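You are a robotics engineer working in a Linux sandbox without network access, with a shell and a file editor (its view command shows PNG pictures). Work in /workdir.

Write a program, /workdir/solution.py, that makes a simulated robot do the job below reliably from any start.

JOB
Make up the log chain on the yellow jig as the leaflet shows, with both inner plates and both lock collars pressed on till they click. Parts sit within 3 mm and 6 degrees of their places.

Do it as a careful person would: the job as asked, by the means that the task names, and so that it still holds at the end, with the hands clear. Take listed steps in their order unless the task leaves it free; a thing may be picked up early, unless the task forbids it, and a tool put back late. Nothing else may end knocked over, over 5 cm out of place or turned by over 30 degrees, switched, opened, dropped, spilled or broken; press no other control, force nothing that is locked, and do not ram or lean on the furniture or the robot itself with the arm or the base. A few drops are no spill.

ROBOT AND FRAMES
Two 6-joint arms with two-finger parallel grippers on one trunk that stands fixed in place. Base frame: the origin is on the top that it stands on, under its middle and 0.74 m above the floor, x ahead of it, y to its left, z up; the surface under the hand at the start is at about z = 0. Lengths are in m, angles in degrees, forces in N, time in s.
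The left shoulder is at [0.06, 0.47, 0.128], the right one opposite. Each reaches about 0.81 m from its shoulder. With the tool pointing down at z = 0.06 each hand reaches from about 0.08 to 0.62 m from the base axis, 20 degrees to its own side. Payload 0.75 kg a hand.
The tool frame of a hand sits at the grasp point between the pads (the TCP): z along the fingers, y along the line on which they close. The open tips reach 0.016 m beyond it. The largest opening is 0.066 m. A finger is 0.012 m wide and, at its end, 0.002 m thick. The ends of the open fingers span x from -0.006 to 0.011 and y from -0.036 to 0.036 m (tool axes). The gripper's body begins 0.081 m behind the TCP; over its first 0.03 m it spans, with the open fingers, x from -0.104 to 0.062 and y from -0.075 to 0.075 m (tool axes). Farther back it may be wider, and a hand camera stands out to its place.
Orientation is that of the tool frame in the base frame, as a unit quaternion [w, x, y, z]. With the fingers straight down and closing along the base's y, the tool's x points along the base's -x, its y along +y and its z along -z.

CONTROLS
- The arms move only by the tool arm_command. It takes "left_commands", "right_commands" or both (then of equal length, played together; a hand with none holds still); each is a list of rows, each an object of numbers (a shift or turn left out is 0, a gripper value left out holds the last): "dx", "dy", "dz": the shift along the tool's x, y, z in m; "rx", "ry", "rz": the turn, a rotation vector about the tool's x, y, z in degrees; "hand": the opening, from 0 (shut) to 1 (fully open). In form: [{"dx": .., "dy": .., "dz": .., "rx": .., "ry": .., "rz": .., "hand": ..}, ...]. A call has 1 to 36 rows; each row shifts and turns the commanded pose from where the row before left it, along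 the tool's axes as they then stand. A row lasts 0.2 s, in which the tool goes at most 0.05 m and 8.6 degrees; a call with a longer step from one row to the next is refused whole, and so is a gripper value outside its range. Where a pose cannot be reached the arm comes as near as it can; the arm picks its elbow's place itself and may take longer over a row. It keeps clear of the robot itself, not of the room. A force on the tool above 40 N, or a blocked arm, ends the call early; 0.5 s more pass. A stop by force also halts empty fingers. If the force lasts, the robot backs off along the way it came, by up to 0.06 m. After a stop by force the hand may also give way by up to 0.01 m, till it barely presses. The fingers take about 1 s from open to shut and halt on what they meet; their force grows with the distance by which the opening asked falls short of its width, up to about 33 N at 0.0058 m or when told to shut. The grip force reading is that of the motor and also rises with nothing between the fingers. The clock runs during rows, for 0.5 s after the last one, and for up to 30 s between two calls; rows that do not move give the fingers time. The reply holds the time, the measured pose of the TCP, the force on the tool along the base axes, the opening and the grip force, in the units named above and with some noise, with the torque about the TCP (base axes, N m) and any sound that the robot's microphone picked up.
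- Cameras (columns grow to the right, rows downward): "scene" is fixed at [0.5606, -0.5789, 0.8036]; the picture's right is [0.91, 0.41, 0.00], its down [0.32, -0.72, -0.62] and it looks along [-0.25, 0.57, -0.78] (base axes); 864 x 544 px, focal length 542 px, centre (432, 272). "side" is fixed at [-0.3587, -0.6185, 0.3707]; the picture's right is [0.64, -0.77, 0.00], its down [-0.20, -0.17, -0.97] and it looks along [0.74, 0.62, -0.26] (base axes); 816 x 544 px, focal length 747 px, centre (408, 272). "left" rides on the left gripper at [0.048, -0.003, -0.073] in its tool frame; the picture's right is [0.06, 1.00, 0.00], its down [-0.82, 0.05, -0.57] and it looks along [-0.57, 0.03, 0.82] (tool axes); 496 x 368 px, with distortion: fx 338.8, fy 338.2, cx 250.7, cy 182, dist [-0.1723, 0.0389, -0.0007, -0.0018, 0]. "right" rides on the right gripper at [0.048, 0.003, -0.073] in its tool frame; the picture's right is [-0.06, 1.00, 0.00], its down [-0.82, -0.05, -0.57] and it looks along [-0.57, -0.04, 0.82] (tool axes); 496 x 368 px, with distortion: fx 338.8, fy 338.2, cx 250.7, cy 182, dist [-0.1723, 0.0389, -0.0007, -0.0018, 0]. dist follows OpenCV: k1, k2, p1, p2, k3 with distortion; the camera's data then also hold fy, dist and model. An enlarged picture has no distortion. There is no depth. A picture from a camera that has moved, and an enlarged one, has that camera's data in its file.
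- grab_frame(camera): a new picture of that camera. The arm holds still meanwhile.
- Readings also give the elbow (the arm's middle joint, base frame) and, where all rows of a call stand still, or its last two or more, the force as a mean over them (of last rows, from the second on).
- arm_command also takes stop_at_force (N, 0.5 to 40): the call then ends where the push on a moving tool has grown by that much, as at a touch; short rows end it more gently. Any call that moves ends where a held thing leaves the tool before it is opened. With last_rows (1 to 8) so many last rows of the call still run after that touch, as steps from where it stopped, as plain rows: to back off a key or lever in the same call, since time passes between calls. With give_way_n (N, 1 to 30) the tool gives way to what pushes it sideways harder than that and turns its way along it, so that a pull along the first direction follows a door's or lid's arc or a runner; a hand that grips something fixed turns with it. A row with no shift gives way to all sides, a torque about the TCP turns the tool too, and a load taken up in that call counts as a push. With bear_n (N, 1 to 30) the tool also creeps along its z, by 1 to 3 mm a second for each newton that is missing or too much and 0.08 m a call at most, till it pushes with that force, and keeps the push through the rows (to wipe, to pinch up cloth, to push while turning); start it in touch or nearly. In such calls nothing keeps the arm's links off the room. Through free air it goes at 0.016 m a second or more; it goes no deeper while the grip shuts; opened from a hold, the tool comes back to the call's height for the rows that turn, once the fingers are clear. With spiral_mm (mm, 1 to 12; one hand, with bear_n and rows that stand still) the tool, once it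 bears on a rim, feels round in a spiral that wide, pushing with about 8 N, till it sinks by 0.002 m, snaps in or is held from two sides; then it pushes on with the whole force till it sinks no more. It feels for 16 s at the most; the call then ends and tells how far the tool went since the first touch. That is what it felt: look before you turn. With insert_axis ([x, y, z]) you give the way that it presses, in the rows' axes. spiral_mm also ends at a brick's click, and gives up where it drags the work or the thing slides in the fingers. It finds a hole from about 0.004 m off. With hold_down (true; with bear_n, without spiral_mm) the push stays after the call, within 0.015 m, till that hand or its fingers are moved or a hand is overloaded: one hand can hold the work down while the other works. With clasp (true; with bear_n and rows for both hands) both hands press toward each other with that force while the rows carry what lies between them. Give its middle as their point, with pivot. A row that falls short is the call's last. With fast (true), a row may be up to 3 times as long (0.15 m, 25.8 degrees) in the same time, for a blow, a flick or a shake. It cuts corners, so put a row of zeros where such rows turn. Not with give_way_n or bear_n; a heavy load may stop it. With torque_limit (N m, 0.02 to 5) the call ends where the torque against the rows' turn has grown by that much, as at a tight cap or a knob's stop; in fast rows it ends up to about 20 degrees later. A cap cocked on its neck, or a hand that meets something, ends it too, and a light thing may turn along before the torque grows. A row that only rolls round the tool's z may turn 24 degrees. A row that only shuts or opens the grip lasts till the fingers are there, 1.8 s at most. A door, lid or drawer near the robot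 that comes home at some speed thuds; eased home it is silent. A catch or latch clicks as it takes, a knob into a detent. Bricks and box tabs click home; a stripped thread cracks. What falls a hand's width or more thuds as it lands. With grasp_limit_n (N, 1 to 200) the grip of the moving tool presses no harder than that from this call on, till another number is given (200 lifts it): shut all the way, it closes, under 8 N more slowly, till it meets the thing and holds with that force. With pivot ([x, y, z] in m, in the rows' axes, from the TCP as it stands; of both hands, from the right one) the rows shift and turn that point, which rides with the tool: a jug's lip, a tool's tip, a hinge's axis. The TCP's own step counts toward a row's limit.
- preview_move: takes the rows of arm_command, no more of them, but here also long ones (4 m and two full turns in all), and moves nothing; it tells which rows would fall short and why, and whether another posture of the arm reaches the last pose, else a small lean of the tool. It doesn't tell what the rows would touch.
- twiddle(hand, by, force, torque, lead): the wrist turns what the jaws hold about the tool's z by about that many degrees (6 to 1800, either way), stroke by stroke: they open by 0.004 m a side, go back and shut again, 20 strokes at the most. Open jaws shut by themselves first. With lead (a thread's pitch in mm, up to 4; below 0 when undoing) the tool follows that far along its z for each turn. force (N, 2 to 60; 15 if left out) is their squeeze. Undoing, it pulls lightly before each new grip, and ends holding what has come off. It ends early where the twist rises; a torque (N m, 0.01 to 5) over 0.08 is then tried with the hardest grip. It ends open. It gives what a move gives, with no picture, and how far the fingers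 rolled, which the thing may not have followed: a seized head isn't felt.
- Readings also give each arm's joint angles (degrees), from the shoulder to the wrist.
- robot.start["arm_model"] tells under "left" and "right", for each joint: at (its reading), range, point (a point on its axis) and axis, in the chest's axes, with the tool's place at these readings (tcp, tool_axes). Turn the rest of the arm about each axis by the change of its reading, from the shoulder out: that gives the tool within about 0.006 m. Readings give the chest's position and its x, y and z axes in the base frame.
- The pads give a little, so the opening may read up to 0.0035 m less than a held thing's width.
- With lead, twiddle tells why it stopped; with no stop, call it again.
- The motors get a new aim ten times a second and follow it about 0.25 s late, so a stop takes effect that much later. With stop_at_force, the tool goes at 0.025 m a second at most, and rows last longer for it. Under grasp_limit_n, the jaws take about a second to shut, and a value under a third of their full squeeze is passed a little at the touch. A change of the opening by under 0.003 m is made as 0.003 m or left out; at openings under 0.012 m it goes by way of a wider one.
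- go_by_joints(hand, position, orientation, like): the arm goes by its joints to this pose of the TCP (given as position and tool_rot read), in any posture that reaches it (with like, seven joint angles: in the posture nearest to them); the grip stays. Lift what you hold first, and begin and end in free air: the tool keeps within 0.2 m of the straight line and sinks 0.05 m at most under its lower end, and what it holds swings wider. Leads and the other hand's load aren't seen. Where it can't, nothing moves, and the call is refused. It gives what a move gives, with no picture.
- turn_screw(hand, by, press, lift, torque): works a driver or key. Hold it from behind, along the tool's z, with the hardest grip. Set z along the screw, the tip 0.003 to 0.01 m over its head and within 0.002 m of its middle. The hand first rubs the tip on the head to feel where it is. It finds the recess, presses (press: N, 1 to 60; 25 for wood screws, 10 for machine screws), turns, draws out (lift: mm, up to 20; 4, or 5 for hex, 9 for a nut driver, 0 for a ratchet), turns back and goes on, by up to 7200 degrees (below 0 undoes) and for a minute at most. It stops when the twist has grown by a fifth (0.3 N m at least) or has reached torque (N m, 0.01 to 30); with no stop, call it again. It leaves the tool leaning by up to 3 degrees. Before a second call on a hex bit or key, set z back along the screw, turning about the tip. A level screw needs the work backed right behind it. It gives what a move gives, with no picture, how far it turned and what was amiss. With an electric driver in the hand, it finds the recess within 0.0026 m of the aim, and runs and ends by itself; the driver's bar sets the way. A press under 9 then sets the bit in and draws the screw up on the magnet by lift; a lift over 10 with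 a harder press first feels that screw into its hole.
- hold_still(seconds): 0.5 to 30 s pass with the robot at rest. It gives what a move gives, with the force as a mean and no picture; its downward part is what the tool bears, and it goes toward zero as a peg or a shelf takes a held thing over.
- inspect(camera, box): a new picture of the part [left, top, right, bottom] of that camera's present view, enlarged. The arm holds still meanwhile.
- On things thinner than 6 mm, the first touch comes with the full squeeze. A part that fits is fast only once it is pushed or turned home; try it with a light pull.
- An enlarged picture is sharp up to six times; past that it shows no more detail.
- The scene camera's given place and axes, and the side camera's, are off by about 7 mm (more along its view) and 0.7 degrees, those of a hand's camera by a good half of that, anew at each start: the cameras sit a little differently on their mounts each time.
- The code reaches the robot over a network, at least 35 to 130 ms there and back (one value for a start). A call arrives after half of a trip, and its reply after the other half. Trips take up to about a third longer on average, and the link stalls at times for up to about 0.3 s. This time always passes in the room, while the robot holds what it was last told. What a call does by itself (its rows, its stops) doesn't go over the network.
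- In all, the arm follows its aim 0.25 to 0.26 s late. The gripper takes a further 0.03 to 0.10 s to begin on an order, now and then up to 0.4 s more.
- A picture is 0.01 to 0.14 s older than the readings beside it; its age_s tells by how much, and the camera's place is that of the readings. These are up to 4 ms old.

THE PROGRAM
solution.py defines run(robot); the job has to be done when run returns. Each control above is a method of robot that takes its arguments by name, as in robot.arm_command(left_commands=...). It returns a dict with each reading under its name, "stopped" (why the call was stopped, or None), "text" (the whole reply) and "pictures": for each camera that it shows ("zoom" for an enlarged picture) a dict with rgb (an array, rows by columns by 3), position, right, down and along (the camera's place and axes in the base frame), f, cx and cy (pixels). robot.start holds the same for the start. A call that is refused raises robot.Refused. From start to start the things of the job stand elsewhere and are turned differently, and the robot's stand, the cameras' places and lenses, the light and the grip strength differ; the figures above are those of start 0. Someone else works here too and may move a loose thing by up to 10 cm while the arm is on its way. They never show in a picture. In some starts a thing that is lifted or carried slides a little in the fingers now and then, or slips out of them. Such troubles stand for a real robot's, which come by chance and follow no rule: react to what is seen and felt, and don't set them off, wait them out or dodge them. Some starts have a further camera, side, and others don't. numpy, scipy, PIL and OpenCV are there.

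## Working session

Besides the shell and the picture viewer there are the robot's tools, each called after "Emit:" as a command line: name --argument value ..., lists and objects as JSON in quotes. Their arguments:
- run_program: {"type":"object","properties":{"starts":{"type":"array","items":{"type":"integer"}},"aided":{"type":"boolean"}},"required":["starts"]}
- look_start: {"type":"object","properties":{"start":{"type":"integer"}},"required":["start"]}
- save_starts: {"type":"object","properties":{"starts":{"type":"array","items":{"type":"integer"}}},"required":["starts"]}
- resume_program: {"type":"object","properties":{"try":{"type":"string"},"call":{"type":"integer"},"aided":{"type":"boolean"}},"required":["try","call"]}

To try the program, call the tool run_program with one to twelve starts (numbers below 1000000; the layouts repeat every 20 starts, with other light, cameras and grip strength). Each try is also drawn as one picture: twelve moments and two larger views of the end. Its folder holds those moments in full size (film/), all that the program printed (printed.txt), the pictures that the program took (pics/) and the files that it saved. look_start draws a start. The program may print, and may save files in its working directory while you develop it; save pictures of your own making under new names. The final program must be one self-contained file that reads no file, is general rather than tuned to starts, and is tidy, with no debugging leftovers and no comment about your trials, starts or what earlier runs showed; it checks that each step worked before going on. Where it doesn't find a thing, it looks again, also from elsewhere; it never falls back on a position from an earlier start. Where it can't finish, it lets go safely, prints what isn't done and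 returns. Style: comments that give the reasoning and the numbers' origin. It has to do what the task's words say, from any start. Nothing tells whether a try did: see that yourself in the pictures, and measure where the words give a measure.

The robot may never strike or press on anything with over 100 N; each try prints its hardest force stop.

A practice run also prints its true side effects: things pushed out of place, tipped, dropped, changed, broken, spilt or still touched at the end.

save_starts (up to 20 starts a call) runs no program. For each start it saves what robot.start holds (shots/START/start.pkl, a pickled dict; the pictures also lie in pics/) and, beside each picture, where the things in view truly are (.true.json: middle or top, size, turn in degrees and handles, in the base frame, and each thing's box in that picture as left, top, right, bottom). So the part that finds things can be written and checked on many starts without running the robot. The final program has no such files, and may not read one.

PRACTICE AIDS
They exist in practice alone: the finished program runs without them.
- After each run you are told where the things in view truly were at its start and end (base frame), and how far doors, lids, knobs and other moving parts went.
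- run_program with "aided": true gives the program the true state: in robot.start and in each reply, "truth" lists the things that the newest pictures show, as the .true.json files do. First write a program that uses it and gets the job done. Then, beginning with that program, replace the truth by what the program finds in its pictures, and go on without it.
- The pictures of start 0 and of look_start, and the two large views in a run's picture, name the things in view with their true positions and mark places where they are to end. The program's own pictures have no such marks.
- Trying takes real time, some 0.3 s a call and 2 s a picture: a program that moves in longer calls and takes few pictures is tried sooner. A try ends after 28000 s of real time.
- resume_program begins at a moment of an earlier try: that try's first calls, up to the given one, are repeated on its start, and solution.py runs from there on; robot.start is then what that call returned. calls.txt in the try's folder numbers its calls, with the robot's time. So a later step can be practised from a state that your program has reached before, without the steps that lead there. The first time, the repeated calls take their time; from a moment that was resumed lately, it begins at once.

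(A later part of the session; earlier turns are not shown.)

```bash
cd /workdir && cat src/g_bench.py
```

```text
class Bench:
    """The arms, and what their cameras and the fixed one have shown of the table."""

    PARKED = np.array([0, -5, 100, 0, 85, 0]) * DEG      # drawn in over the arm's own side
    # The calibration's views of the jig: the wrist's roll and the tool's lean. Together
    # they swing each joint far enough to tell its offset from the others'.
    TOUR = ((-60, (0, 0)), (-100, (-16, 0)), (-140, (0, 15)), (-60, (16, 0)), (-20, (0, -15)),
            (40, (-16, 0)), (90, (16, 0)), (140, (0, -15)), (120, (0, 15)))

    def __init__(self, robot):
        self.robot = robot
        self.arms = [Arm(robot, side) for side in ("left", "right")]
        self.jig, self.fixtures = None, []
        self.loose, self.chain = [], []          # parts that lie about, and parts in their places
        self.area = np.array([[10, -480], [600, 480]], float)    # of the table, as far as the arms reach
        self.scene = View(robot.start["pictures"]["scene"], camera_pose(robot.start["pictures"]["scene"]))
        # Until the table has been surveyed, anything may stand on it up to 120 mm, and more far out.
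        self.unknown = [Body(Shape().solid(np.vstack([raised(rectangle(-100, 900, -900, 900), z) for z in (0, 120)])), pose()),
                        Body(Shape().solid(np.vstack([raised(rectangle(x, 900, -900, 900), z)
                                                      for x, z in ((430, 0), (620, 270))])), pose())]

    def standing(self):
        """What stays where it is."""
        return [self.jig, *self.fixtures, *self.chain]

    def parts(self, kind):
        return [part for part in self.loose if part.kind is kind]

    def missing(self, kind):
        placed = self.chain + [arm.held for arm in self.arms if arm.held]
        return kind.count - sum(part.kind is kind for part in self.loose + placed)

    def room(self, but=()):
        """Everything on the table, with the robot's own pole and feet."""
        feet = np.array([carry(arm.foot, arm.linkage.shoulder) for arm in self.arms])
        pole = feet.mean(axis=0) * (1, 1, 0) - X * self.arms[0].linkage.shoulder[0]
        own = [column(*pole[:2], 55, 700), *(column(x, y, *size) for x, y, _ in feet for size in ((75, 150), (105, 12)))]
        return Room([body for body in own + self.unknown + self.standing() + self.loose if body and body not in but])

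    # ---- getting about

    def park(self, arm):
        if not arm.parked:
            arm.travel(self.PARKED, self.room(), OPENING)
            arm.parked = True

    def go(self, arm, q, gap=None):
        """Only one arm is out at a time."""
        for other in self.arms:
            if other is not arm:
                self.park(other)
        # Loose parts may have been moved, so the way leads over the tallest of them.
        arm.travel(q, self.room(), gap, max((part.shape.corners[:, 2].max() for part in self.loose), default=12) + 8)

    def visit(self, arm, point, distance, sight, cost):
        """Go to the cheapest free place from which the arm's camera sees a point; say whether there is one."""
        room = self.room()
        stations = ((q, arm.bodies(q, OPENING)) for q, _ in sorted(arm.stations(point, distance, sight), key=lambda station: cost(*station)))
        for q in itertools.islice((q for q, bodies in stations if lowest(bodies) > 30 and room.clearance(bodies) > 15), 3):
            with contextlib.suppress(Blocked):
                self.go(arm, q, OPENING)
                return True
        return False

    def outlooks(self, arm):
        """Points that wide views are centred on to cover all that the arm reaches."""
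        fan = [(450, angle) for angle in (-68, -45, -22, 2)] + [(270, angle) for angle in (0, -35, -70)]
        return [arm.linkage.shoulder * (1, 1, 0) + turn(Z * arm.outward * angle * DEG) @ X * radius for radius, angle in fan]

    def wide_view(self, arm, point, roll=0, distance=330):
        if self.visit(arm, point, distance, 32, lambda q, lean: abs(q[5] / DEG - roll) + 2 * math.hypot(*lean)):
            return arm.look()

    def scene_view(self, points=None):
        """The fixed camera's picture, enlarged to take in these points; None if they are out of its view."""
        pixels = self.scene.project(points) if points is not None else np.array([(0, 0), self.scene.size])
        box = np.clip([pixels.min(axis=0), pixels.max(axis=0)], 0, self.scene.size).astype(int)
        if (box[1] - box[0]).min() > 50:
            picture = self.robot.inspect(camera="scene", box=box.ravel().tolist())["pictures"]["zoom"]
            return View(picture, self.scene.pose, self.scene.table)

    def tiles(self):
        """The table in eight areas, each of which the fixed camera enlarges about twice."""
        xs, ys = np.linspace(*self.area[:, 0], 3), np.linspace(*self.area[:, 1], 5)
        return [np.array([[x0, y0], [x1, y1]]) for x0, x1 in zip(xs, xs[1:]) for y0, y1 in zip(ys, ys[1:])]

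    def scan(self, tile, fallen=None):
        view = self.scene_view(np.vstack([raised(rectangle(*(tile + [[-30], [30]]).T.ravel()), z) for z in (0, 50)]))
        if view:
            self.examine(view, tile, fallen=fallen)

    # ---- the first look round

    def survey(self):
        for arm in self.arms:
            arm.regain_aim()
            arm.glide([arm.q, np.r_[arm.q[0], self.PARKED[1:5], arm.q[5] / 2], self.PARKED], OPENING)
            arm.parked = True
        self.locate_jig()
        views = []
        for arm in self.arms:
            self.calibrate(arm)
            views += filter(None, (self.wide_view(arm, point) for point in self.outlooks(arm)))
            self.park(arm)
        for kind in FIXTURES:
            for fixture in find_fixtures(kind, views, self.area + [[0, -300], [0, 300]], self.jig, self.standing()):
                self.fixtures.append(fixture)
                for view in views:
                    view.claim(fixture, self.standing())
        for tile in self.tiles():
            self.scan(tile)
        for view in views:
            self.examine(view, view.footprint(self.area))
        self.unknown = []

    def locate_jig(self):
        """The jig anchors all poses, as the fixed camera sees it or, failing that, a hand's."""
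        whole = self.scene_view()
        self.scene.table = whole.table_colour(self.area)
        rough = find_yellow_bar(whole, np.arange(-180, 0, 3) * DEG)
        view = rough is not None and self.scene_view(carry(rough, JIG.corners[:8] * (1.3, 3, 1)))
        if view and (found := find_jig(view)):
            self.jig = Body(JIG, levelled(found[0], 0, view.eye))
            fit([view], [self.jig], {view: sureness([7, 7, 12], 0.7), self.jig: level_sureness(50, 10)}, reaches=(10, 5, 3))
            self.scene.pose = view.pose
            return
        for arm in self.arms:
            for point in self.outlooks(arm):
                if (view := self.wide_view(arm, point)) and (found := find_jig(view)):
                    self.jig = Body(JIG, levelled(found[0], 0))
                    return
        raise Setback("the jig is not to be seen")

    def calibrate(self, arm):
        """Learn the arm's errors from views of its fingers and of the jig."""
        point = self.jig.pose[:3, 3] + (0, 20 * arm.outward, JIG_TOP)
        for roll, wanted in self.TOUR * 2:
            jigs = sum(jig is not None for _, jig, *_ in arm.sightings)
            if jigs == len(self.TOUR):
                break
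            if not self.visit(arm, point, 260, 19, lambda q, lean: abs(q[5] / DEG - roll * arm.outward) + 2 * math.dist(lean, wanted)):
                continue
            view = arm.look(self.jig.placed(JIG.corners[:8] * (1.1, 1.5, 1)) if jigs > 1 else None)
            if arm.table is None:
                arm.table = view.table_colour(self.area)
            # At first the camera may sit 5 mm from where it is said to.
            starts = itertools.product((-5, 0, 5), (-4, 0, 4), (0,)) if jigs == len(arm.sightings) else [(0, 0, 0)]
            if found := find_fingers(view, starts):
                arm.learn(view, *found)
            view.pose, view.blinds[0].pose = arm.tool() @ arm.mount, arm.tool()
            if found := find_jig(view, self.jig.pose):
                arm.learn(view, *found, self.jig)
        if jigs < 4:
            raise Setback(f"the {arm.side} hand's camera doesn't make out the jig")

    # ---- keeping track of the loose parts

    def examine(self, view, area, close=False, fallen=None):
        """Bring the list of loose parts up to date with a view. A close one overrules all before it."""
        scene = self.standing()
        visible = {part: view.support(part, scene + self.loose)[1] for part in self.loose}
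        found = find_parts(view, area, [part for part in self.loose if visible[part] > 0.3], scene, fallen)
        for part in found if close else ():
            part.come_to_rest(view, scene + found)
        for new in found:
            twins = [part for part in visible if part.kind is new.kind and apart(part.middle, new.middle) < 20]
            part = min(twins, key=lambda part: apart(part.middle, new.middle), default=new)
            if part is new:
                self.loose.append(new)
            elif close or new.score > part.score:
                part.pose, part.score = new.pose, new.score + close
            part.evidence += new.score - 0.4 + close
            visible.pop(part, None)
        # Absence tells only in a hand's camera; in the fixed one an arm may be in the way.
        for part in visible if view.blinds else ():
            if visible[part] > 0.7:
                part.evidence = min(part.evidence - 0.2, -1 if close else math.inf)
        self.loose = sorted((part for part in self.loose if part.evidence > 0), key=lambda part: -part.evidence)
        for kind in PARTS:
            while self.missing(kind) < 0:
                self.loose.remove(self.parts(kind)[-1])

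    def close_view(self, arm, point, reach, q):
        """A picture of the square round a point, taken from near the joint angles q."""
        if not self.visit(arm, point, 190, 28, lambda other, lean: np.abs(other - q).sum() / DEG + math.hypot(*lean)):
            raise Setback("there is no place to look from")
        return arm.look(box_round(point, reach))

    def look_closely(self, arm, part, q):
        """See a part and its neighbours from near where the joint angles q would grip it."""
        view = self.close_view(arm, part.middle, part.kind.radius + 40, q)
        for fixture in self.fixtures:
            if fixture.distance([part.middle], 80) < 80:
                fit([view], self.standing(), {fixture: level_sureness(1.5, 0.3)}, [fixture], (10, 5))
        part.score = min(part.score, 0.99)
        self.examine(view, box_round(part.middle, part.kind.radius + 40)[[0, 3], :2], close=True)
        if part in self.loose and part.score < 1:
            self.loose.remove(part)
        if part not in self.loose:
            raise Setback("it isn't where it was")

    def search(self, kind, near):
        """Look for a missing part: where it was last, then with the fixed camera, then everywhere."""
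        def look(arm, point, roll, distance=330):
            if view := self.wide_view(arm, point, roll, distance):
                self.examine(view, view.footprint(self.area), fallen=kind)

        def scan(tile):
            for arm in self.arms:
                self.park(arm)
            self.scan(tile, kind)

        arms = sorted(self.arms, key=lambda arm: apart(arm.linkage.shoulder, near))
        near = near * (1, 1, 0)
        looks = [(look, arms[0], near, roll, 260) for roll in (0, 90, -90)]
        looks += [(scan, tile) for tile in sorted(self.tiles(), key=lambda tile: apart(tile.mean(axis=0), near))]
        looks += [(look, arm, point, roll) for roll in (60, -60) for arm in arms
                  for point in sorted(self.outlooks(arm), key=lambda point: apart(point, near))]
        missing = self.missing(kind)
        for action, *where in looks:
            action(*where)
            if self.missing(kind) < missing:
                return
        raise Lost(f"no {kind.name} is to be seen")
```

```bash
cd /workdir && cat src/h_plan.py
```

```text
class Slot:
    """A part's place in the chain. `seat` gives its pose from the parts below as they now lie.
    It comes straight down from the height `entry` and has to pass over a rim at each of
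    `rims`, being at most `play` off. At the height `floor` the fingertips land."""

    def __init__(self, kind, seat, entry, rims, play, floor=0.0, pressed=False):
        self.kind, self.seat, self.entry, self.rims = kind, seat, entry, rims
        self.play, self.floor, self.pressed = play, floor, pressed
        self.unpressed, self.failed_presses = None, []     # the part while it waits for its click


def leaflet_steps(bench):
    """The slots of each step in turn, made once the step before is done."""
    def on(body, x, z):
        return lambda: levelled(body.pose @ pose(X * x), z)

    def between_pin_and_peg(side):
        def seat():
            pin, peg = pin_link.placed(X * side * HALF_PITCH), bench.jig.placed(X * side * 3 * HALF_PITCH)
            return levelled(pose((pin + peg) / 2, Z * heading(side * (peg - pin))), PAD_TOP)
        return seat

    pins, bushes = JIG_TOP + PIN_TOP, PAD_TOP + BUSH_TOP
    yield [Slot(PIN_LINK, on(bench.jig, 0, JIG_TOP), PAD_TOP, [PAD_TOP], 1.3, RIB_TOP)]
    pin_link = bench.chain[0]
    yield [Slot(BUSH_LINK, between_pin_and_peg(side), pins, [pins, PEG_TOP], 2.0, PAD_TOP) for side in (-1, 1)]
    bush_links = bench.chain[1:3]
    yield [Slot(ROLLER, on(link, x, PAD_TOP + PLATE), pins, [bushes], 2.4) for link in bush_links for x in ENDS]
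    yield [Slot(INNER_PLATE, on(link, 0, bushes - PLATE), pins, [bushes], 1.1, pressed=True) for link in bush_links]
    yield [Slot(SHIM, on(pin_link, x, bushes), pins, [pins], 2.5, bushes) for x in ENDS]
    # The spur lies along its plate's y, and the chain's y points away from the robot.
    yield [Slot(SPUR_PLATE, on(pin_link, 0, bushes + SHIM_TOP), pins, [pins], 1.9)]
    yield [Slot(COLLAR, on(pin_link, x, bushes + SHIM_TOP + PLATE), pins, [pins], 2.5, pressed=True) for x in ENDS]


# Plans are ranked by a cost; 1 is about as bad as the tool leaning 20 degrees.
Grip = namedtuple("Grip", "cost arm part hold tool gap")
Placing = namedtuple("Placing", "cost slot spin")
Spot = namedtuple("Spot", "cost tool")
RELAY = 3.5                              # the cost of laying a part down to take it anew
STEEPEST = 33 * DEG                      # beyond this lean the gripper's body nears the table
RELEASE = 7                              # mm by which the fingers open to let go
CATCH = 1.0                              # mm above its seat at which a push fit holds a part till it clicks
PRESSING_GAP = 14                        # the fingertips stand on a collar's face, on either side of its pin


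def posture_cost(arm, tool, rise):
    """What speaks against the arm holding this pose and coming down to it from so much higher."""
    if -tool[2, 2] < math.cos(STEEPEST):
        return math.inf
    low = arm.joints(tool)
    high = None if low is None else arm.joints(lifted(tool, rise))
    if high is None or abs(high[5] - low[5]) > 1:
        return math.inf
    stretch = max(0, 46 * DEG - min(low[2], high[2])) / (14 * DEG)
    return (lean_of(tool) / (20 * DEG)) ** 2 + stretch ** 2 + 0.03 * low[5] ** 2 + 0.1 * abs(low[3])


def crowding_cost(room, tool, gap, floor, heights=(0,)):
    """The fingers come within about 1 mm of where they are sent; 6 mm of room is plenty."""
    clearance = min(room.clearance(hand_at(lifted(tool, height), gap), 6, floor) for height in heights)
    return (6 - clearance) ** 2 / 8 if clearance > 0.8 else math.inf


def tried_before(tool, failures):
    """How many of these poses lie within 8 mm and 20 degrees of one."""
    return sum(np.abs(six(inverse(failed) @ tool) / np.repeat((8, 20 * DEG), 3)).max() < 1 for failed in failures)


def grip_pose(part, hold, yaw, tilt, offset, depth):
    """The tool's pose for a hold: turned and tilted against the part, shifted along its
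    side, and with the fingertips so deep under its top, as far as the table lets them."""
    rotation = turn(Z * yaw * DEG) @ DOWN @ turn(Y * tilt * DEG)
    # Tilted fingertips reach the deepest with one corner, so that is brought nearer the middle.
    aim = PINCH + X * (offset + np.clip(tilt / 12, -1, 1) * -2.5)
    tool = pose(hold.top, rotation) @ pose(-aim)
    tool = part.pose @ lifted(tool, hold.top[2] - depth - fingertip_height(tool, hold.width))
    return lifted(tool, max(0, -fingertip_height(tool, hold.width)))


def grip_choices(kind):
    """Ways to take a part, as arguments for grip_pose with the room left at each side, and their cost."""
    for hold in kind.holds:
        thin = hold.height < 6
        # Thin parts are held best with the tips below their underside; thick ones must be able to stand free.
        depths = {hold.height + 3: 0, hold.height: 0.3} if thin else {min(12, hold.height - 3): 0}
        for yaw, tilt, offset, depth, margin in itertools.product(
                range(0, 360, 15 if hold.is_round else 180), (0, -10, 10, -20, 20, -30, 30, -45, 45, -60, 60),
                (0, -4, 4) if hold.is_round else (0,), depths, (5, 2.5)):
            cost = hold.cost + min(3, (tilt / (18 if thin else 30)) ** 2) + 0.3 * abs(offset) + depths[depth] + (margin < 5)
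            # A part whose weight hangs beside the line between the fingertips swings round it.
            cost += abs(hold.top @ turn(Z * yaw * DEG)[:, 0]) / 11
            yield cost, hold, (yaw, tilt, offset, depth), margin


def best_placing(arm, in_hand, width, slots, room):
    """The best slot, and turn in it, for a part that lies so in this hand; None if there is none."""
    options = []
    for slot in slots:
        seat = slot.seat()
        for spin in slot.kind.turns():
            tool = seat @ spin @ inverse(in_hand)
            options.append((posture_cost(arm, tool, slot.entry + 5 + RUN_UP - seat[2, 3]), slot, spin, tool))
    best = Placing(math.inf, None, None)
    for cost, slot, spin, tool in sorted(options, key=lambda option: option[0]):
        if cost >= best.cost:
            break
        tips = fingertip_height(tool, width)
        drop = max(0, slot.floor - tips)
        cost += (drop / 5) ** 2 + crowding_cost(room, lifted(tool, drop), width + RELEASE, tips + drop)
        if cost < best.cost:
            best = Placing(cost, slot, spin)
    return best if best.slot else None


def best_grip(bench, arms, parts, slots, relay=RELAY, limit=20, but=()):
    """The cheapest way for one of the arms to take one of the parts, counting what it
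    then costs to bring it into one of the slots; None if there is none under the limit."""
    rooms = {part: bench.room([part, *but]) for part in parts}
    pairs = [(arm, part) for arm in arms for part in parts if apart(part.middle, arm.linkage.shoulder) < 720]
    best, onward = Grip(limit, *[None] * 5), {}
    for choice_cost, hold, how, margin in sorted(grip_choices(parts[0].kind), key=lambda choice: choice[0]):
        if choice_cost >= best.cost:
            break
        for arm, part in pairs:
            tool, gap = grip_pose(part, hold, *how), hold.width + 2 * margin
            cost = choice_cost + posture_cost(arm, tool, 20 + RUN_UP)
            cost += 2 * tried_before(tool, part.failed_grips)
            if cost >= best.cost:
                continue
            in_hand = inverse(tool) @ part.pose
            key = (arm, part, hold, *in_hand[:3, 2 if hold.is_round and not part.kind.period else 0:].round(1).ravel())
            if key not in onward:
                placing = best_placing(arm, in_hand, hold.width, slots, rooms[part])
                onward[key] = min(placing.cost if placing else math.inf, relay + part.relays)
            cost += onward[key]
            if cost < best.cost:
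                cost += crowding_cost(rooms[part], tool, gap, fingertip_height(tool, hold.width), (0, 10))
            if cost < best.cost:
                best = Grip(cost, arm, part, hold, tool, gap)
    return best if best.arm else None


def best_press(bench, slot):
    """The arm, and its tool's pose, that best set both fingertips on the part in a slot."""
    part, room = slot.unpressed, bench.room(bench.chain)
    top = Hold(Z * part.shape.corners[:, 2].max(), PRESSING_GAP, 0)
    seated, options = Body(part.shape, slot.seat()), []
    for arm, yaw, tilt in itertools.product(bench.arms, range(0, 360, 15), (0, -10, 10, -20, 20)):
        tool = grip_pose(seated, top, yaw, tilt, 0, -CATCH)
        cost = posture_cost(arm, tool, 30 + RUN_UP) + 2 * tried_before(tool, slot.failed_presses)
        if cost < math.inf:
            options.append((cost + crowding_cost(room, tool, PRESSING_GAP, 0), arm, tool))
    cost, arm, tool = min(options, key=lambda option: option[0], default=(math.inf, None, None))
    if cost == math.inf:
        raise Setback("no hand can get at it to press")
    return arm, tool


def strain(arm, point):
    """A rough cost of working at a point: an upright tool reaches 560 mm, and the waist has its limit."""
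    way = point - arm.linkage.shoulder
    return (max(0, math.hypot(*way[:2]) - 520) / 40) ** 2 + max(0, -arm.outward * heading(way) - 70 * DEG) / (3 * DEG)


def laying_poses(arm, place):
    """Tool poses that lay the held part over a place, as level as the tool's lean allows, and their cost."""
    part = arm.held
    for yaw in range(0, 360, 20):
        level = pose(rotation=Z * yaw * DEG) @ inverse(arm.in_hand)
        lean = math.acos(np.clip(-level[2, 2], -1, 1))
        for rest in {max(0, lean - most * DEG) for most in (15, 31)}:
            tool = pose(rotation=unit(np.cross(Z, level[:3, 2])) * rest) @ level
            bodies = [Body(part.shape, tool @ arm.in_hand), hand_at(tool, arm.gap)[0]]
            tool = pose(place - bodies[0].placed(part.kind.centre) * (1, 1, 0) - Z * lowest(bodies)) @ tool
            yield posture_cost(arm, tool, 40) + (rest / (20 * DEG)) ** 2, tool


def best_spot(bench, arm, slots, shun=()):
    """Where to lay the held part down so that it can be brought into one of the
    slots from there or, without slots, just out of the way of the parts to shun."""
    room, part, here = bench.room(), arm.held, arm.tool()[:3, 3]
    takers = {taker: min(strain(taker, slot.seat()[:3, 3]) for slot in slots) for taker in bench.arms} if slots else {arm: 0}
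    places = [np.array([x, y, 0.0]) for x in np.arange(120, 520, 12) for y in np.arange(-300, 400, 20)]
    guesses = [strain(arm, place) + min(strain(taker, place) + takers[taker] for taker in takers) + apart(place, here) / 400
               for place in places]
    best, tried = Spot(math.inf, None), 0
    for i in np.argsort(guesses):
        place = places[i]
        if tried >= 8 and best.tool is not None or tried > 60:
            break
        if np.linalg.norm(room.cloud[:, :2] - place[:2], axis=1).min() < 27 or any(apart(place, other.middle) < 120 for other in shun):
            continue
        for cost, tool in sorted(laying_poses(arm, place), key=lambda option: option[0]):
            laid = Thing(part.kind, levelled(tool @ arm.in_hand, 0))
            if cost < best.cost and room.clearance([laid], 11) >= 11:
                cost += crowding_cost(room, tool, arm.gap + RELEASE + 3, 0) + apart(place, here) / 400
                if cost < best.cost:
                    tried += 1
                    if slots:
                        grip = best_grip(bench, bench.arms, [laid], slots, relay=8, limit=min(12, best.cost - cost))
                        cost += grip.cost if grip else math.inf
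                    best = min(best, Spot(cost, tool), key=lambda spot: spot.cost)
                    break
    if best.tool is None:
        raise Setback("there is no free spot on the table")
    return best.tool
```

```bash
cd /workdir && cat src/i_job.py
```

```text
PATIENCE = 12                            # setbacks in a row before the job is given up
OVER_PINS = JIG_TOP + PIN_TOP + 8


class Job:
    """Takes the parts one by one and fits them, looking before and after each move."""

    def __init__(self, bench):
        self.bench = bench
        self.last_seen = {}                  # by kind, where a part was that has gone missing

    def fill(self, slots):
        patience, shaken = PATIENCE, False
        while slots:
            count = len(slots)
            try:
                if shaken:
                    shaken = False
                    self.recover()
                self.advance(slots)
            except Setback as trouble:
                print(f"{slots[0].kind.name}: {trouble}")
                patience, shaken = patience - (5 if isinstance(trouble, Lost) else 1), True
                if patience <= 0:
                    raise
            if len(slots) < count:
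                patience = PATIENCE

    def advance(self, slots):
        """Press a part home, bring one into its slot, or lay one where it can be taken better."""
        for slot in slots:
            if slot.unpressed:
                self.press(slot)
                return slots.remove(slot)
        arm = next((arm for arm in self.bench.arms if arm.held), None) or self.fetch(slots)
        if arm.held.kind is not slots[0].kind:
            return self.lay_down(arm, best_spot(self.bench, arm, [], self.bench.parts(slots[0].kind)))
        placing = best_placing(arm, arm.in_hand, arm.hold.width, slots, self.bench.room())
        if placing and placing.cost < RELAY + 1 + arm.held.relays:
            self.put(arm, placing.slot, placing.spin)
            if not placing.slot.unpressed:
                slots.remove(placing.slot)
        else:
            self.lay_down(arm, best_spot(self.bench, arm, slots))

    def recover(self):
        """Note what has been dropped, and bring the hand up over the chain's pins."""
        for arm in self.bench.arms:
            if arm.has_dropped():
                self.last_seen[arm.held.kind], arm.held = arm.tool()[:3, 3], None
                arm.set_gap(arm.hold.width + RELEASE)
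            if not arm.parked and lowest(arm.bodies()) < OVER_PINS:
                arm.rise(OVER_PINS - lowest(arm.bodies()))

    # ---- taking

    def fetch(self, slots):
        """Take up a part for one of the slots or, if they are hemmed in, one that is in the way."""
        bench, kind = self.bench, slots[0].kind
        while bench.missing(kind):
            bench.search(kind, self.last_seen.get(kind, bench.jig.pose[:3, 3]))
        parts = [part for part in bench.parts(kind) if self.on_the_jig(part)] or bench.parts(kind)
        grip = best_grip(bench, bench.arms, parts, slots)
        if not grip:
            grip, slots = self.grip_on_blocker(parts, slots), []
        arm, part = grip.arm, grip.part
        self.last_seen[part.kind] = part.middle
        bench.look_closely(arm, part, arm.joints(grip.tool))
        for _ in range(2):
            grip = best_grip(bench, [arm], [part], slots)
            if not grip:
                raise Setback("no grip is free after all")
            height = self.clear_height(grip.tool, grip.gap, bench.room())
            bench.go(arm, arm.reachable(lifted(grip.tool, height + RUN_UP / 2)), grip.gap)
            arm.settle(lifted(grip.tool, height), [PINCH], 1.1, tries=3)
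            if (tool := self.last_look(grip)) is not None:
                self.pick(grip._replace(tool=tool), height)
                return arm
        raise Setback("it looks different each time")

    def on_the_jig(self, part):
        return part.middle[2] > JIG_TOP and self.bench.jig.distance([part.middle * (1, 1, 0)], 5) < 5

    def grip_on_blocker(self, parts, slots):
        """The best grip on a part without which one of these could be taken."""
        bench, grips = self.bench, []
        for other, part in itertools.product(bench.loose, parts):
            if other is not part and apart(other.middle, part.middle) < 150 and best_grip(bench, bench.arms, [part], slots, but=[other]):
                grips.append(best_grip(bench, bench.arms, [other], []))
        if any(grips):
            return min(filter(None, grips), key=lambda grip: grip.cost)
        # Perhaps it, or something beside it, doesn't lie as it seemed to from afar.
        arm = min(bench.arms, key=lambda arm: strain(arm, parts[0].middle))
        bench.look_closely(arm, parts[0], arm.q)
        raise Setback("no grip is free")

    def clear_height(self, tool, gap, room):
        """From how high over a pose the hand has room for its run-up."""
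        clearances = [room.clearance(hand_at(lifted(tool, height), gap), 11) for height in range(6, 90, 6)]
        return 12 + 6 * max((i for i, clearance in enumerate(clearances) if clearance < clearances[-1] - 1), default=0)

    def last_look(self, grip):
        """See the part between the open fingers, as it may have been moved meanwhile. Returns the grip's
        corrected pose, or None if this nearer view shows it leaning otherwise and a new grip is needed."""
        bench, part = self.bench, grip.part
        view, planned, scene = grip.arm.look(part.placed(part.shape.corners)), part.pose, bench.standing() + bench.loose
        fit([view], scene, {part: sureness([2, 2, 0.5], [0.5, 0.5, 2])}, [part], (16, 8, 4))
        shifted, support = part.pose, view.support(part, scene)[0]
        for slope in (0, 9, -9) if support < 0.55 else ():
            part.pose = planned @ pose(rotation=Y * slope * DEG)
            fit([view], scene, {part: sureness(3, 5)}, [part], (24, 12, 6, 4))
            if view.support(part, scene)[0] > max(support + 0.2, 0.5):
                return None
        part.pose = shifted
        if support < 0.3:
            bench.loose.remove(part)
            raise Setback("it isn't between the fingers")
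        return pose(part.placed(grip.hold.top) - carry(planned, grip.hold.top)) @ grip.tool

    def pick(self, grip, height):
        bench, (_, arm, part, hold, tool, gap) = self.bench, grip
        if arm.miss(lifted(tool, height), [PINCH]) > 1.5:
            arm.settle(lifted(tool, height), [PINCH], 1.1, tries=3)
        part.failed_grips.append(tool)
        # On a thin part the tips are sent 1 mm deeper, to be sure that they touch what it lies on.
        short = arm.lower(lifted(tool, height), lifted(tool, -(hold.height < 6)))
        if short > 3:
            raise Setback(f"the fingers landed on something, {short:.0f} mm too high")
        arm.set_gap(0)
        if not -4.5 < arm.gap - hold.width < 1.5:
            width = arm.gap
            arm.set_gap(gap)
            raise Setback(f"the fingers closed to {width:.0f} mm")
        in_hand = inverse(arm.tool()) @ part.pose
        arm.held, arm.hold, arm.in_hand = part, hold, pose(-Y * carry(in_hand, hold.top)[1]) @ in_hand
        bench.loose.remove(part)
        arm.rise(max(height + 6, OVER_PINS - lowest([part]) if self.on_the_jig(part) else 0))
        self.check_hand(arm, arm.look(carry(arm.tool() @ arm.in_hand, part.shape.corners)), fresh=True)
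        part.failed_grips.clear()

    def check_hand(self, arm, view, fresh=False):
        """Fit the held part, which may have slid or swung in the fingers. Over the chain other
        edges lie near its own, so after the first fit a new pose has to be clearly the better."""
        if arm.has_dropped():
            raise Setback("it slipped out of the fingers")
        tool, found = arm.tool(), arm.bodies()[-1]
        best = -1 if fresh else view.support(found, [])[0] + 0.04
        slides = [pose(shift) for shift in ((0, 0, 0), (2.5, 0, 0), (-2.5, 0, 0), (0, 0, 3), (5, 0, 0), (-5, 0, 0))]
        swings = [pose(PINCH, axis * angle * DEG) @ pose(-PINCH) for angle in (8, -8, 18, -18, 30, -30) for axis in (Y, X)]
        for change in slides + swings:
            held = Body(arm.held.shape, tool @ change @ arm.in_hand)
            fit([view], [held], {held: sureness(2, 3)}, reaches=(24, 12, 6, 4))
            support = view.support(held, [])[0]
            if support > best + 0.05:
                best, found = support, held
            if best > 0.55:
                break
        arm.in_hand = inverse(tool) @ found.pose
        view.blinds.append(found)
        return best

    # ---- putting

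    def check_chain(self, view):
        """Fit the camera to the jig and the parts on it. Returns the pose that takes
        the bench's coordinates to where the arm's readings have things here."""
        bench, read = self.bench, view.pose
        fit([view], [bench.jig, *bench.chain], {view: sureness(1.5, 0.25), **{part: level_sureness(0.5, 0.5) for part in bench.chain}},
            reaches=(16, 8, 4))
        return read @ inverse(view.pose)

    def sight(self, arm, slot, spin):
        """The tool's pose that seats the held part, from one picture of both."""
        seat = slot.seat()
        view = arm.look(np.vstack([carry(arm.tool() @ arm.in_hand, slot.kind.shape.corners),
                                   box_round(seat[:3, 3], slot.kind.radius + 22)]))
        self.check_hand(arm, view)
        return self.check_chain(view) @ slot.seat() @ spin @ inverse(arm.in_hand)

    def put(self, arm, slot, spin):
        part, arm.clicked = arm.held, False
        try:
            self.insert(arm, slot, spin)
            self.let_go(arm, slot.entry + 8)
        except Setback:
            # What slips out of the fingers over its place may well have fallen into it.
            if not arm.has_dropped() or apart(arm.bodies()[-1].pose[:3, 3], slot.seat()[:3, 3]) > 15:
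                raise
            self.recover()
        waits = slot.pressed and not arm.clicked
        self.verify(arm, part, lifted(slot.seat(), CATCH * waits))
        slot.unpressed = part if waits else None

    def insert(self, arm, slot, spin):
        bench, part = self.bench, arm.held
        goal, seat = slot.seat() @ spin @ inverse(arm.in_hand), slot.seat()[2, 3]
        wait, shaft = slot.rims[0] + 3 - seat, slot.entry + 2 - slot.rims[0]
        holes = [(x, 0, 0) for x in (ENDS if part.kind.period else (0,))]
        bench.go(arm, arm.reachable(lifted(goal, wait + shaft + RUN_UP / 2)))
        arm.settle(lifted(goal, wait + shaft), carry(arm.in_hand, holes), 1, tries=1)
        goal = self.sight(arm, slot, spin)
        for attempt in range(6):
            aimed = goal
            arm.settle(lifted(aimed, wait), carry(arm.in_hand, holes), slot.play / 3, shaft=shaft)
            goal = self.sight(arm, slot, spin)
            if arm.miss(lifted(goal, wait), carry(arm.in_hand, holes)) < slot.play * (0.45 + 0.1 * attempt):
                break
        else:
            raise Setback("it can't be held over its place")
        aimed = lifted(aimed, goal[2, 3] - aimed[2, 3])
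        drop = max(0, slot.floor - fingertip_height(aimed, arm.hold.width))
        # It is tried 5 mm past each rim before it goes on, so a snag is met with a few newtons only.
        height = wait
        for rim in slot.rims:
            if rim - 5 - seat > drop + 2:
                start, height = height, rim - 5 - seat
                if self.work_down(arm, lifted(aimed, start), lifted(aimed, height), 1) and part.kind.period:
                    # A long part gives way by swinging in the fingers, so only a picture tells if it is on.
                    self.check_hand(arm, arm.look(arm.bodies()[-1].placed(part.shape.corners)))
                    if arm.bodies()[-1].placed(holes)[:, 2].max() > rim - 3:
                        raise Setback("one end has caught on a rim")
        # On a rim it would stand 4 mm high, at a push fit's catch 1 mm.
        self.work_down(arm, lifted(aimed, height), lifted(aimed, drop), 2.5)

    def work_down(self, arm, start, goal, slack):
        """Lower the part, and wiggle it if it stops more than `slack` short. Returns whether it did."""
        snagged = arm.lower(start, goal) > slack
        for radius in (3, 4.5):
            if arm.short_of(goal) > slack:
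                arm.wiggle(goal, radius)
        if arm.short_of(goal) > slack:
            raise Setback(f"it stops {arm.short_of(goal):.0f} mm short")
        return snagged

    def press(self, slot):
        """Push a part home with the fingertips on its top: held by its sides, it would slide
        in the fingers at about the force that the click takes (20 N)."""
        bench, part = self.bench, slot.unpressed
        if len(slot.failed_presses) >= 3:
            bench.chain.remove(part)
            bench.loose.append(part)
            slot.unpressed, slot.failed_presses = None, []
            raise Setback("it has to be put on anew")
        arm, planned = best_press(bench, slot)
        slot.failed_presses.append(planned)
        height, in_slot = max(6, OVER_PINS - fingertip_height(planned, PRESSING_GAP)), inverse(slot.seat()) @ planned
        bench.go(arm, arm.reachable(lifted(planned, height + RUN_UP / 2)), PRESSING_GAP)
        arm.settle(lifted(planned, height), [PINCH], 1, tries=1)
        goal = self.check_chain(arm.look(box_round(part.middle, part.kind.radius + 22))) @ slot.seat() @ in_slot
        arm.settle(lifted(goal, 6), [PINCH], 0.8, shaft=height - 6)
        arm.clicked = False
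        arm.lower(lifted(goal, 6), goal)
        arm.press(goal)
        if not arm.clicked:
            # One hole may be resting on its bush's rim.
            arm.wiggle(goal, 3, 6)
            arm.press(goal)
        arm.rise(height + 6)
        if not arm.clicked:
            raise Setback("it doesn't click")
        part.pose = levelled(part.pose, slot.seat()[2, 3])

    def let_go(self, arm, height):
        arm.set_gap(arm.hold.width + RELEASE)
        arm.held = None
        arm.rise(max(15, height - fingertip_height(arm.tool(), arm.gap)))

    def verify(self, arm, part, place):
        """See that the part lies in its place. If it doesn't, it is a loose part again."""
        bench = self.bench
        self.last_seen[part.kind] = place[:3, 3]
        part.pose = place
        bench.loose.append(part)
        view = bench.close_view(arm, part.middle, part.kind.radius + 35, arm.q)
        view.blinds.append(part)
        self.check_chain(view)
        view.blinds.pop()
        best, found = 0.35, None
        for height in (0, 5, 10, 18, 26):
            part.pose = lifted(place, height)
            fit([view], bench.standing(), {part: sureness([1, 1, 2], [3, 3, 2])}, [part], (12, 6, 4))
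            if (rating := part.rating(view, bench.standing())) > best + 0.05:
                best, found = rating, part.pose
        self.verdict = best, six(inverse(place) @ (part.pose if found is None else found))
        if found is None:
            bench.loose.remove(part)
            raise Setback("it isn't in its place")
        part.pose = found
        # One picture tells the height to about 2 mm; what has caught on a rim lies 4 mm high or more.
        off = six(inverse(place) @ found)
        if off[2] > 3 or np.any(np.abs(off) > (3, 3, 5, 5 * DEG, 5 * DEG, 6 * DEG if part.kind.period else math.inf)):
            raise Setback("it hasn't gone home")
        part.pose = levelled(found, place[2, 3], view.eye)
        bench.loose.remove(part)
        bench.chain.append(part)

    def lay_down(self, arm, tool):
        bench, part = self.bench, arm.held
        height = max(20, self.clear_height(tool, arm.gap + RELEASE, bench.room()))
        bench.go(arm, arm.reachable(lifted(tool, height + RUN_UP / 2)))
        arm.settle(lifted(tool, height), [PINCH], 1.5, tries=2)
        arm.lower(lifted(tool, height), lifted(tool, -0.5))
        part.pose = levelled(arm.tool() @ arm.in_hand, 0)
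        part.relays += 1
        self.let_go(arm, height)
        bench.loose.append(part)

    def withdraw(self):
        """Lay down whatever is still held and draw both hands back."""
        for arm in self.bench.arms:
            for _ in range(3):
                try:
                    self.recover()
                    if arm.held:
                        self.lay_down(arm, best_spot(self.bench, arm, []))
                    self.bench.park(arm)
                    break
                except Setback as trouble:
                    print(f"{arm.side} hand: {trouble}")


def run(robot):
    bench = Bench(robot)
    job, undone = Job(bench), list(PARTS)
    try:
        bench.survey()
        for slots in leaflet_steps(bench):
            job.fill(slots)
            undone.pop(0)
    except (Setback, robot.Refused) as trouble:
        print(f"Giving up: {trouble}. Not done: {', '.join(kind.name for kind in undone)}.")
    job.withdraw()
    if not undone:
        print("The chain is made up; both inner plates and both collars have clicked.")
```

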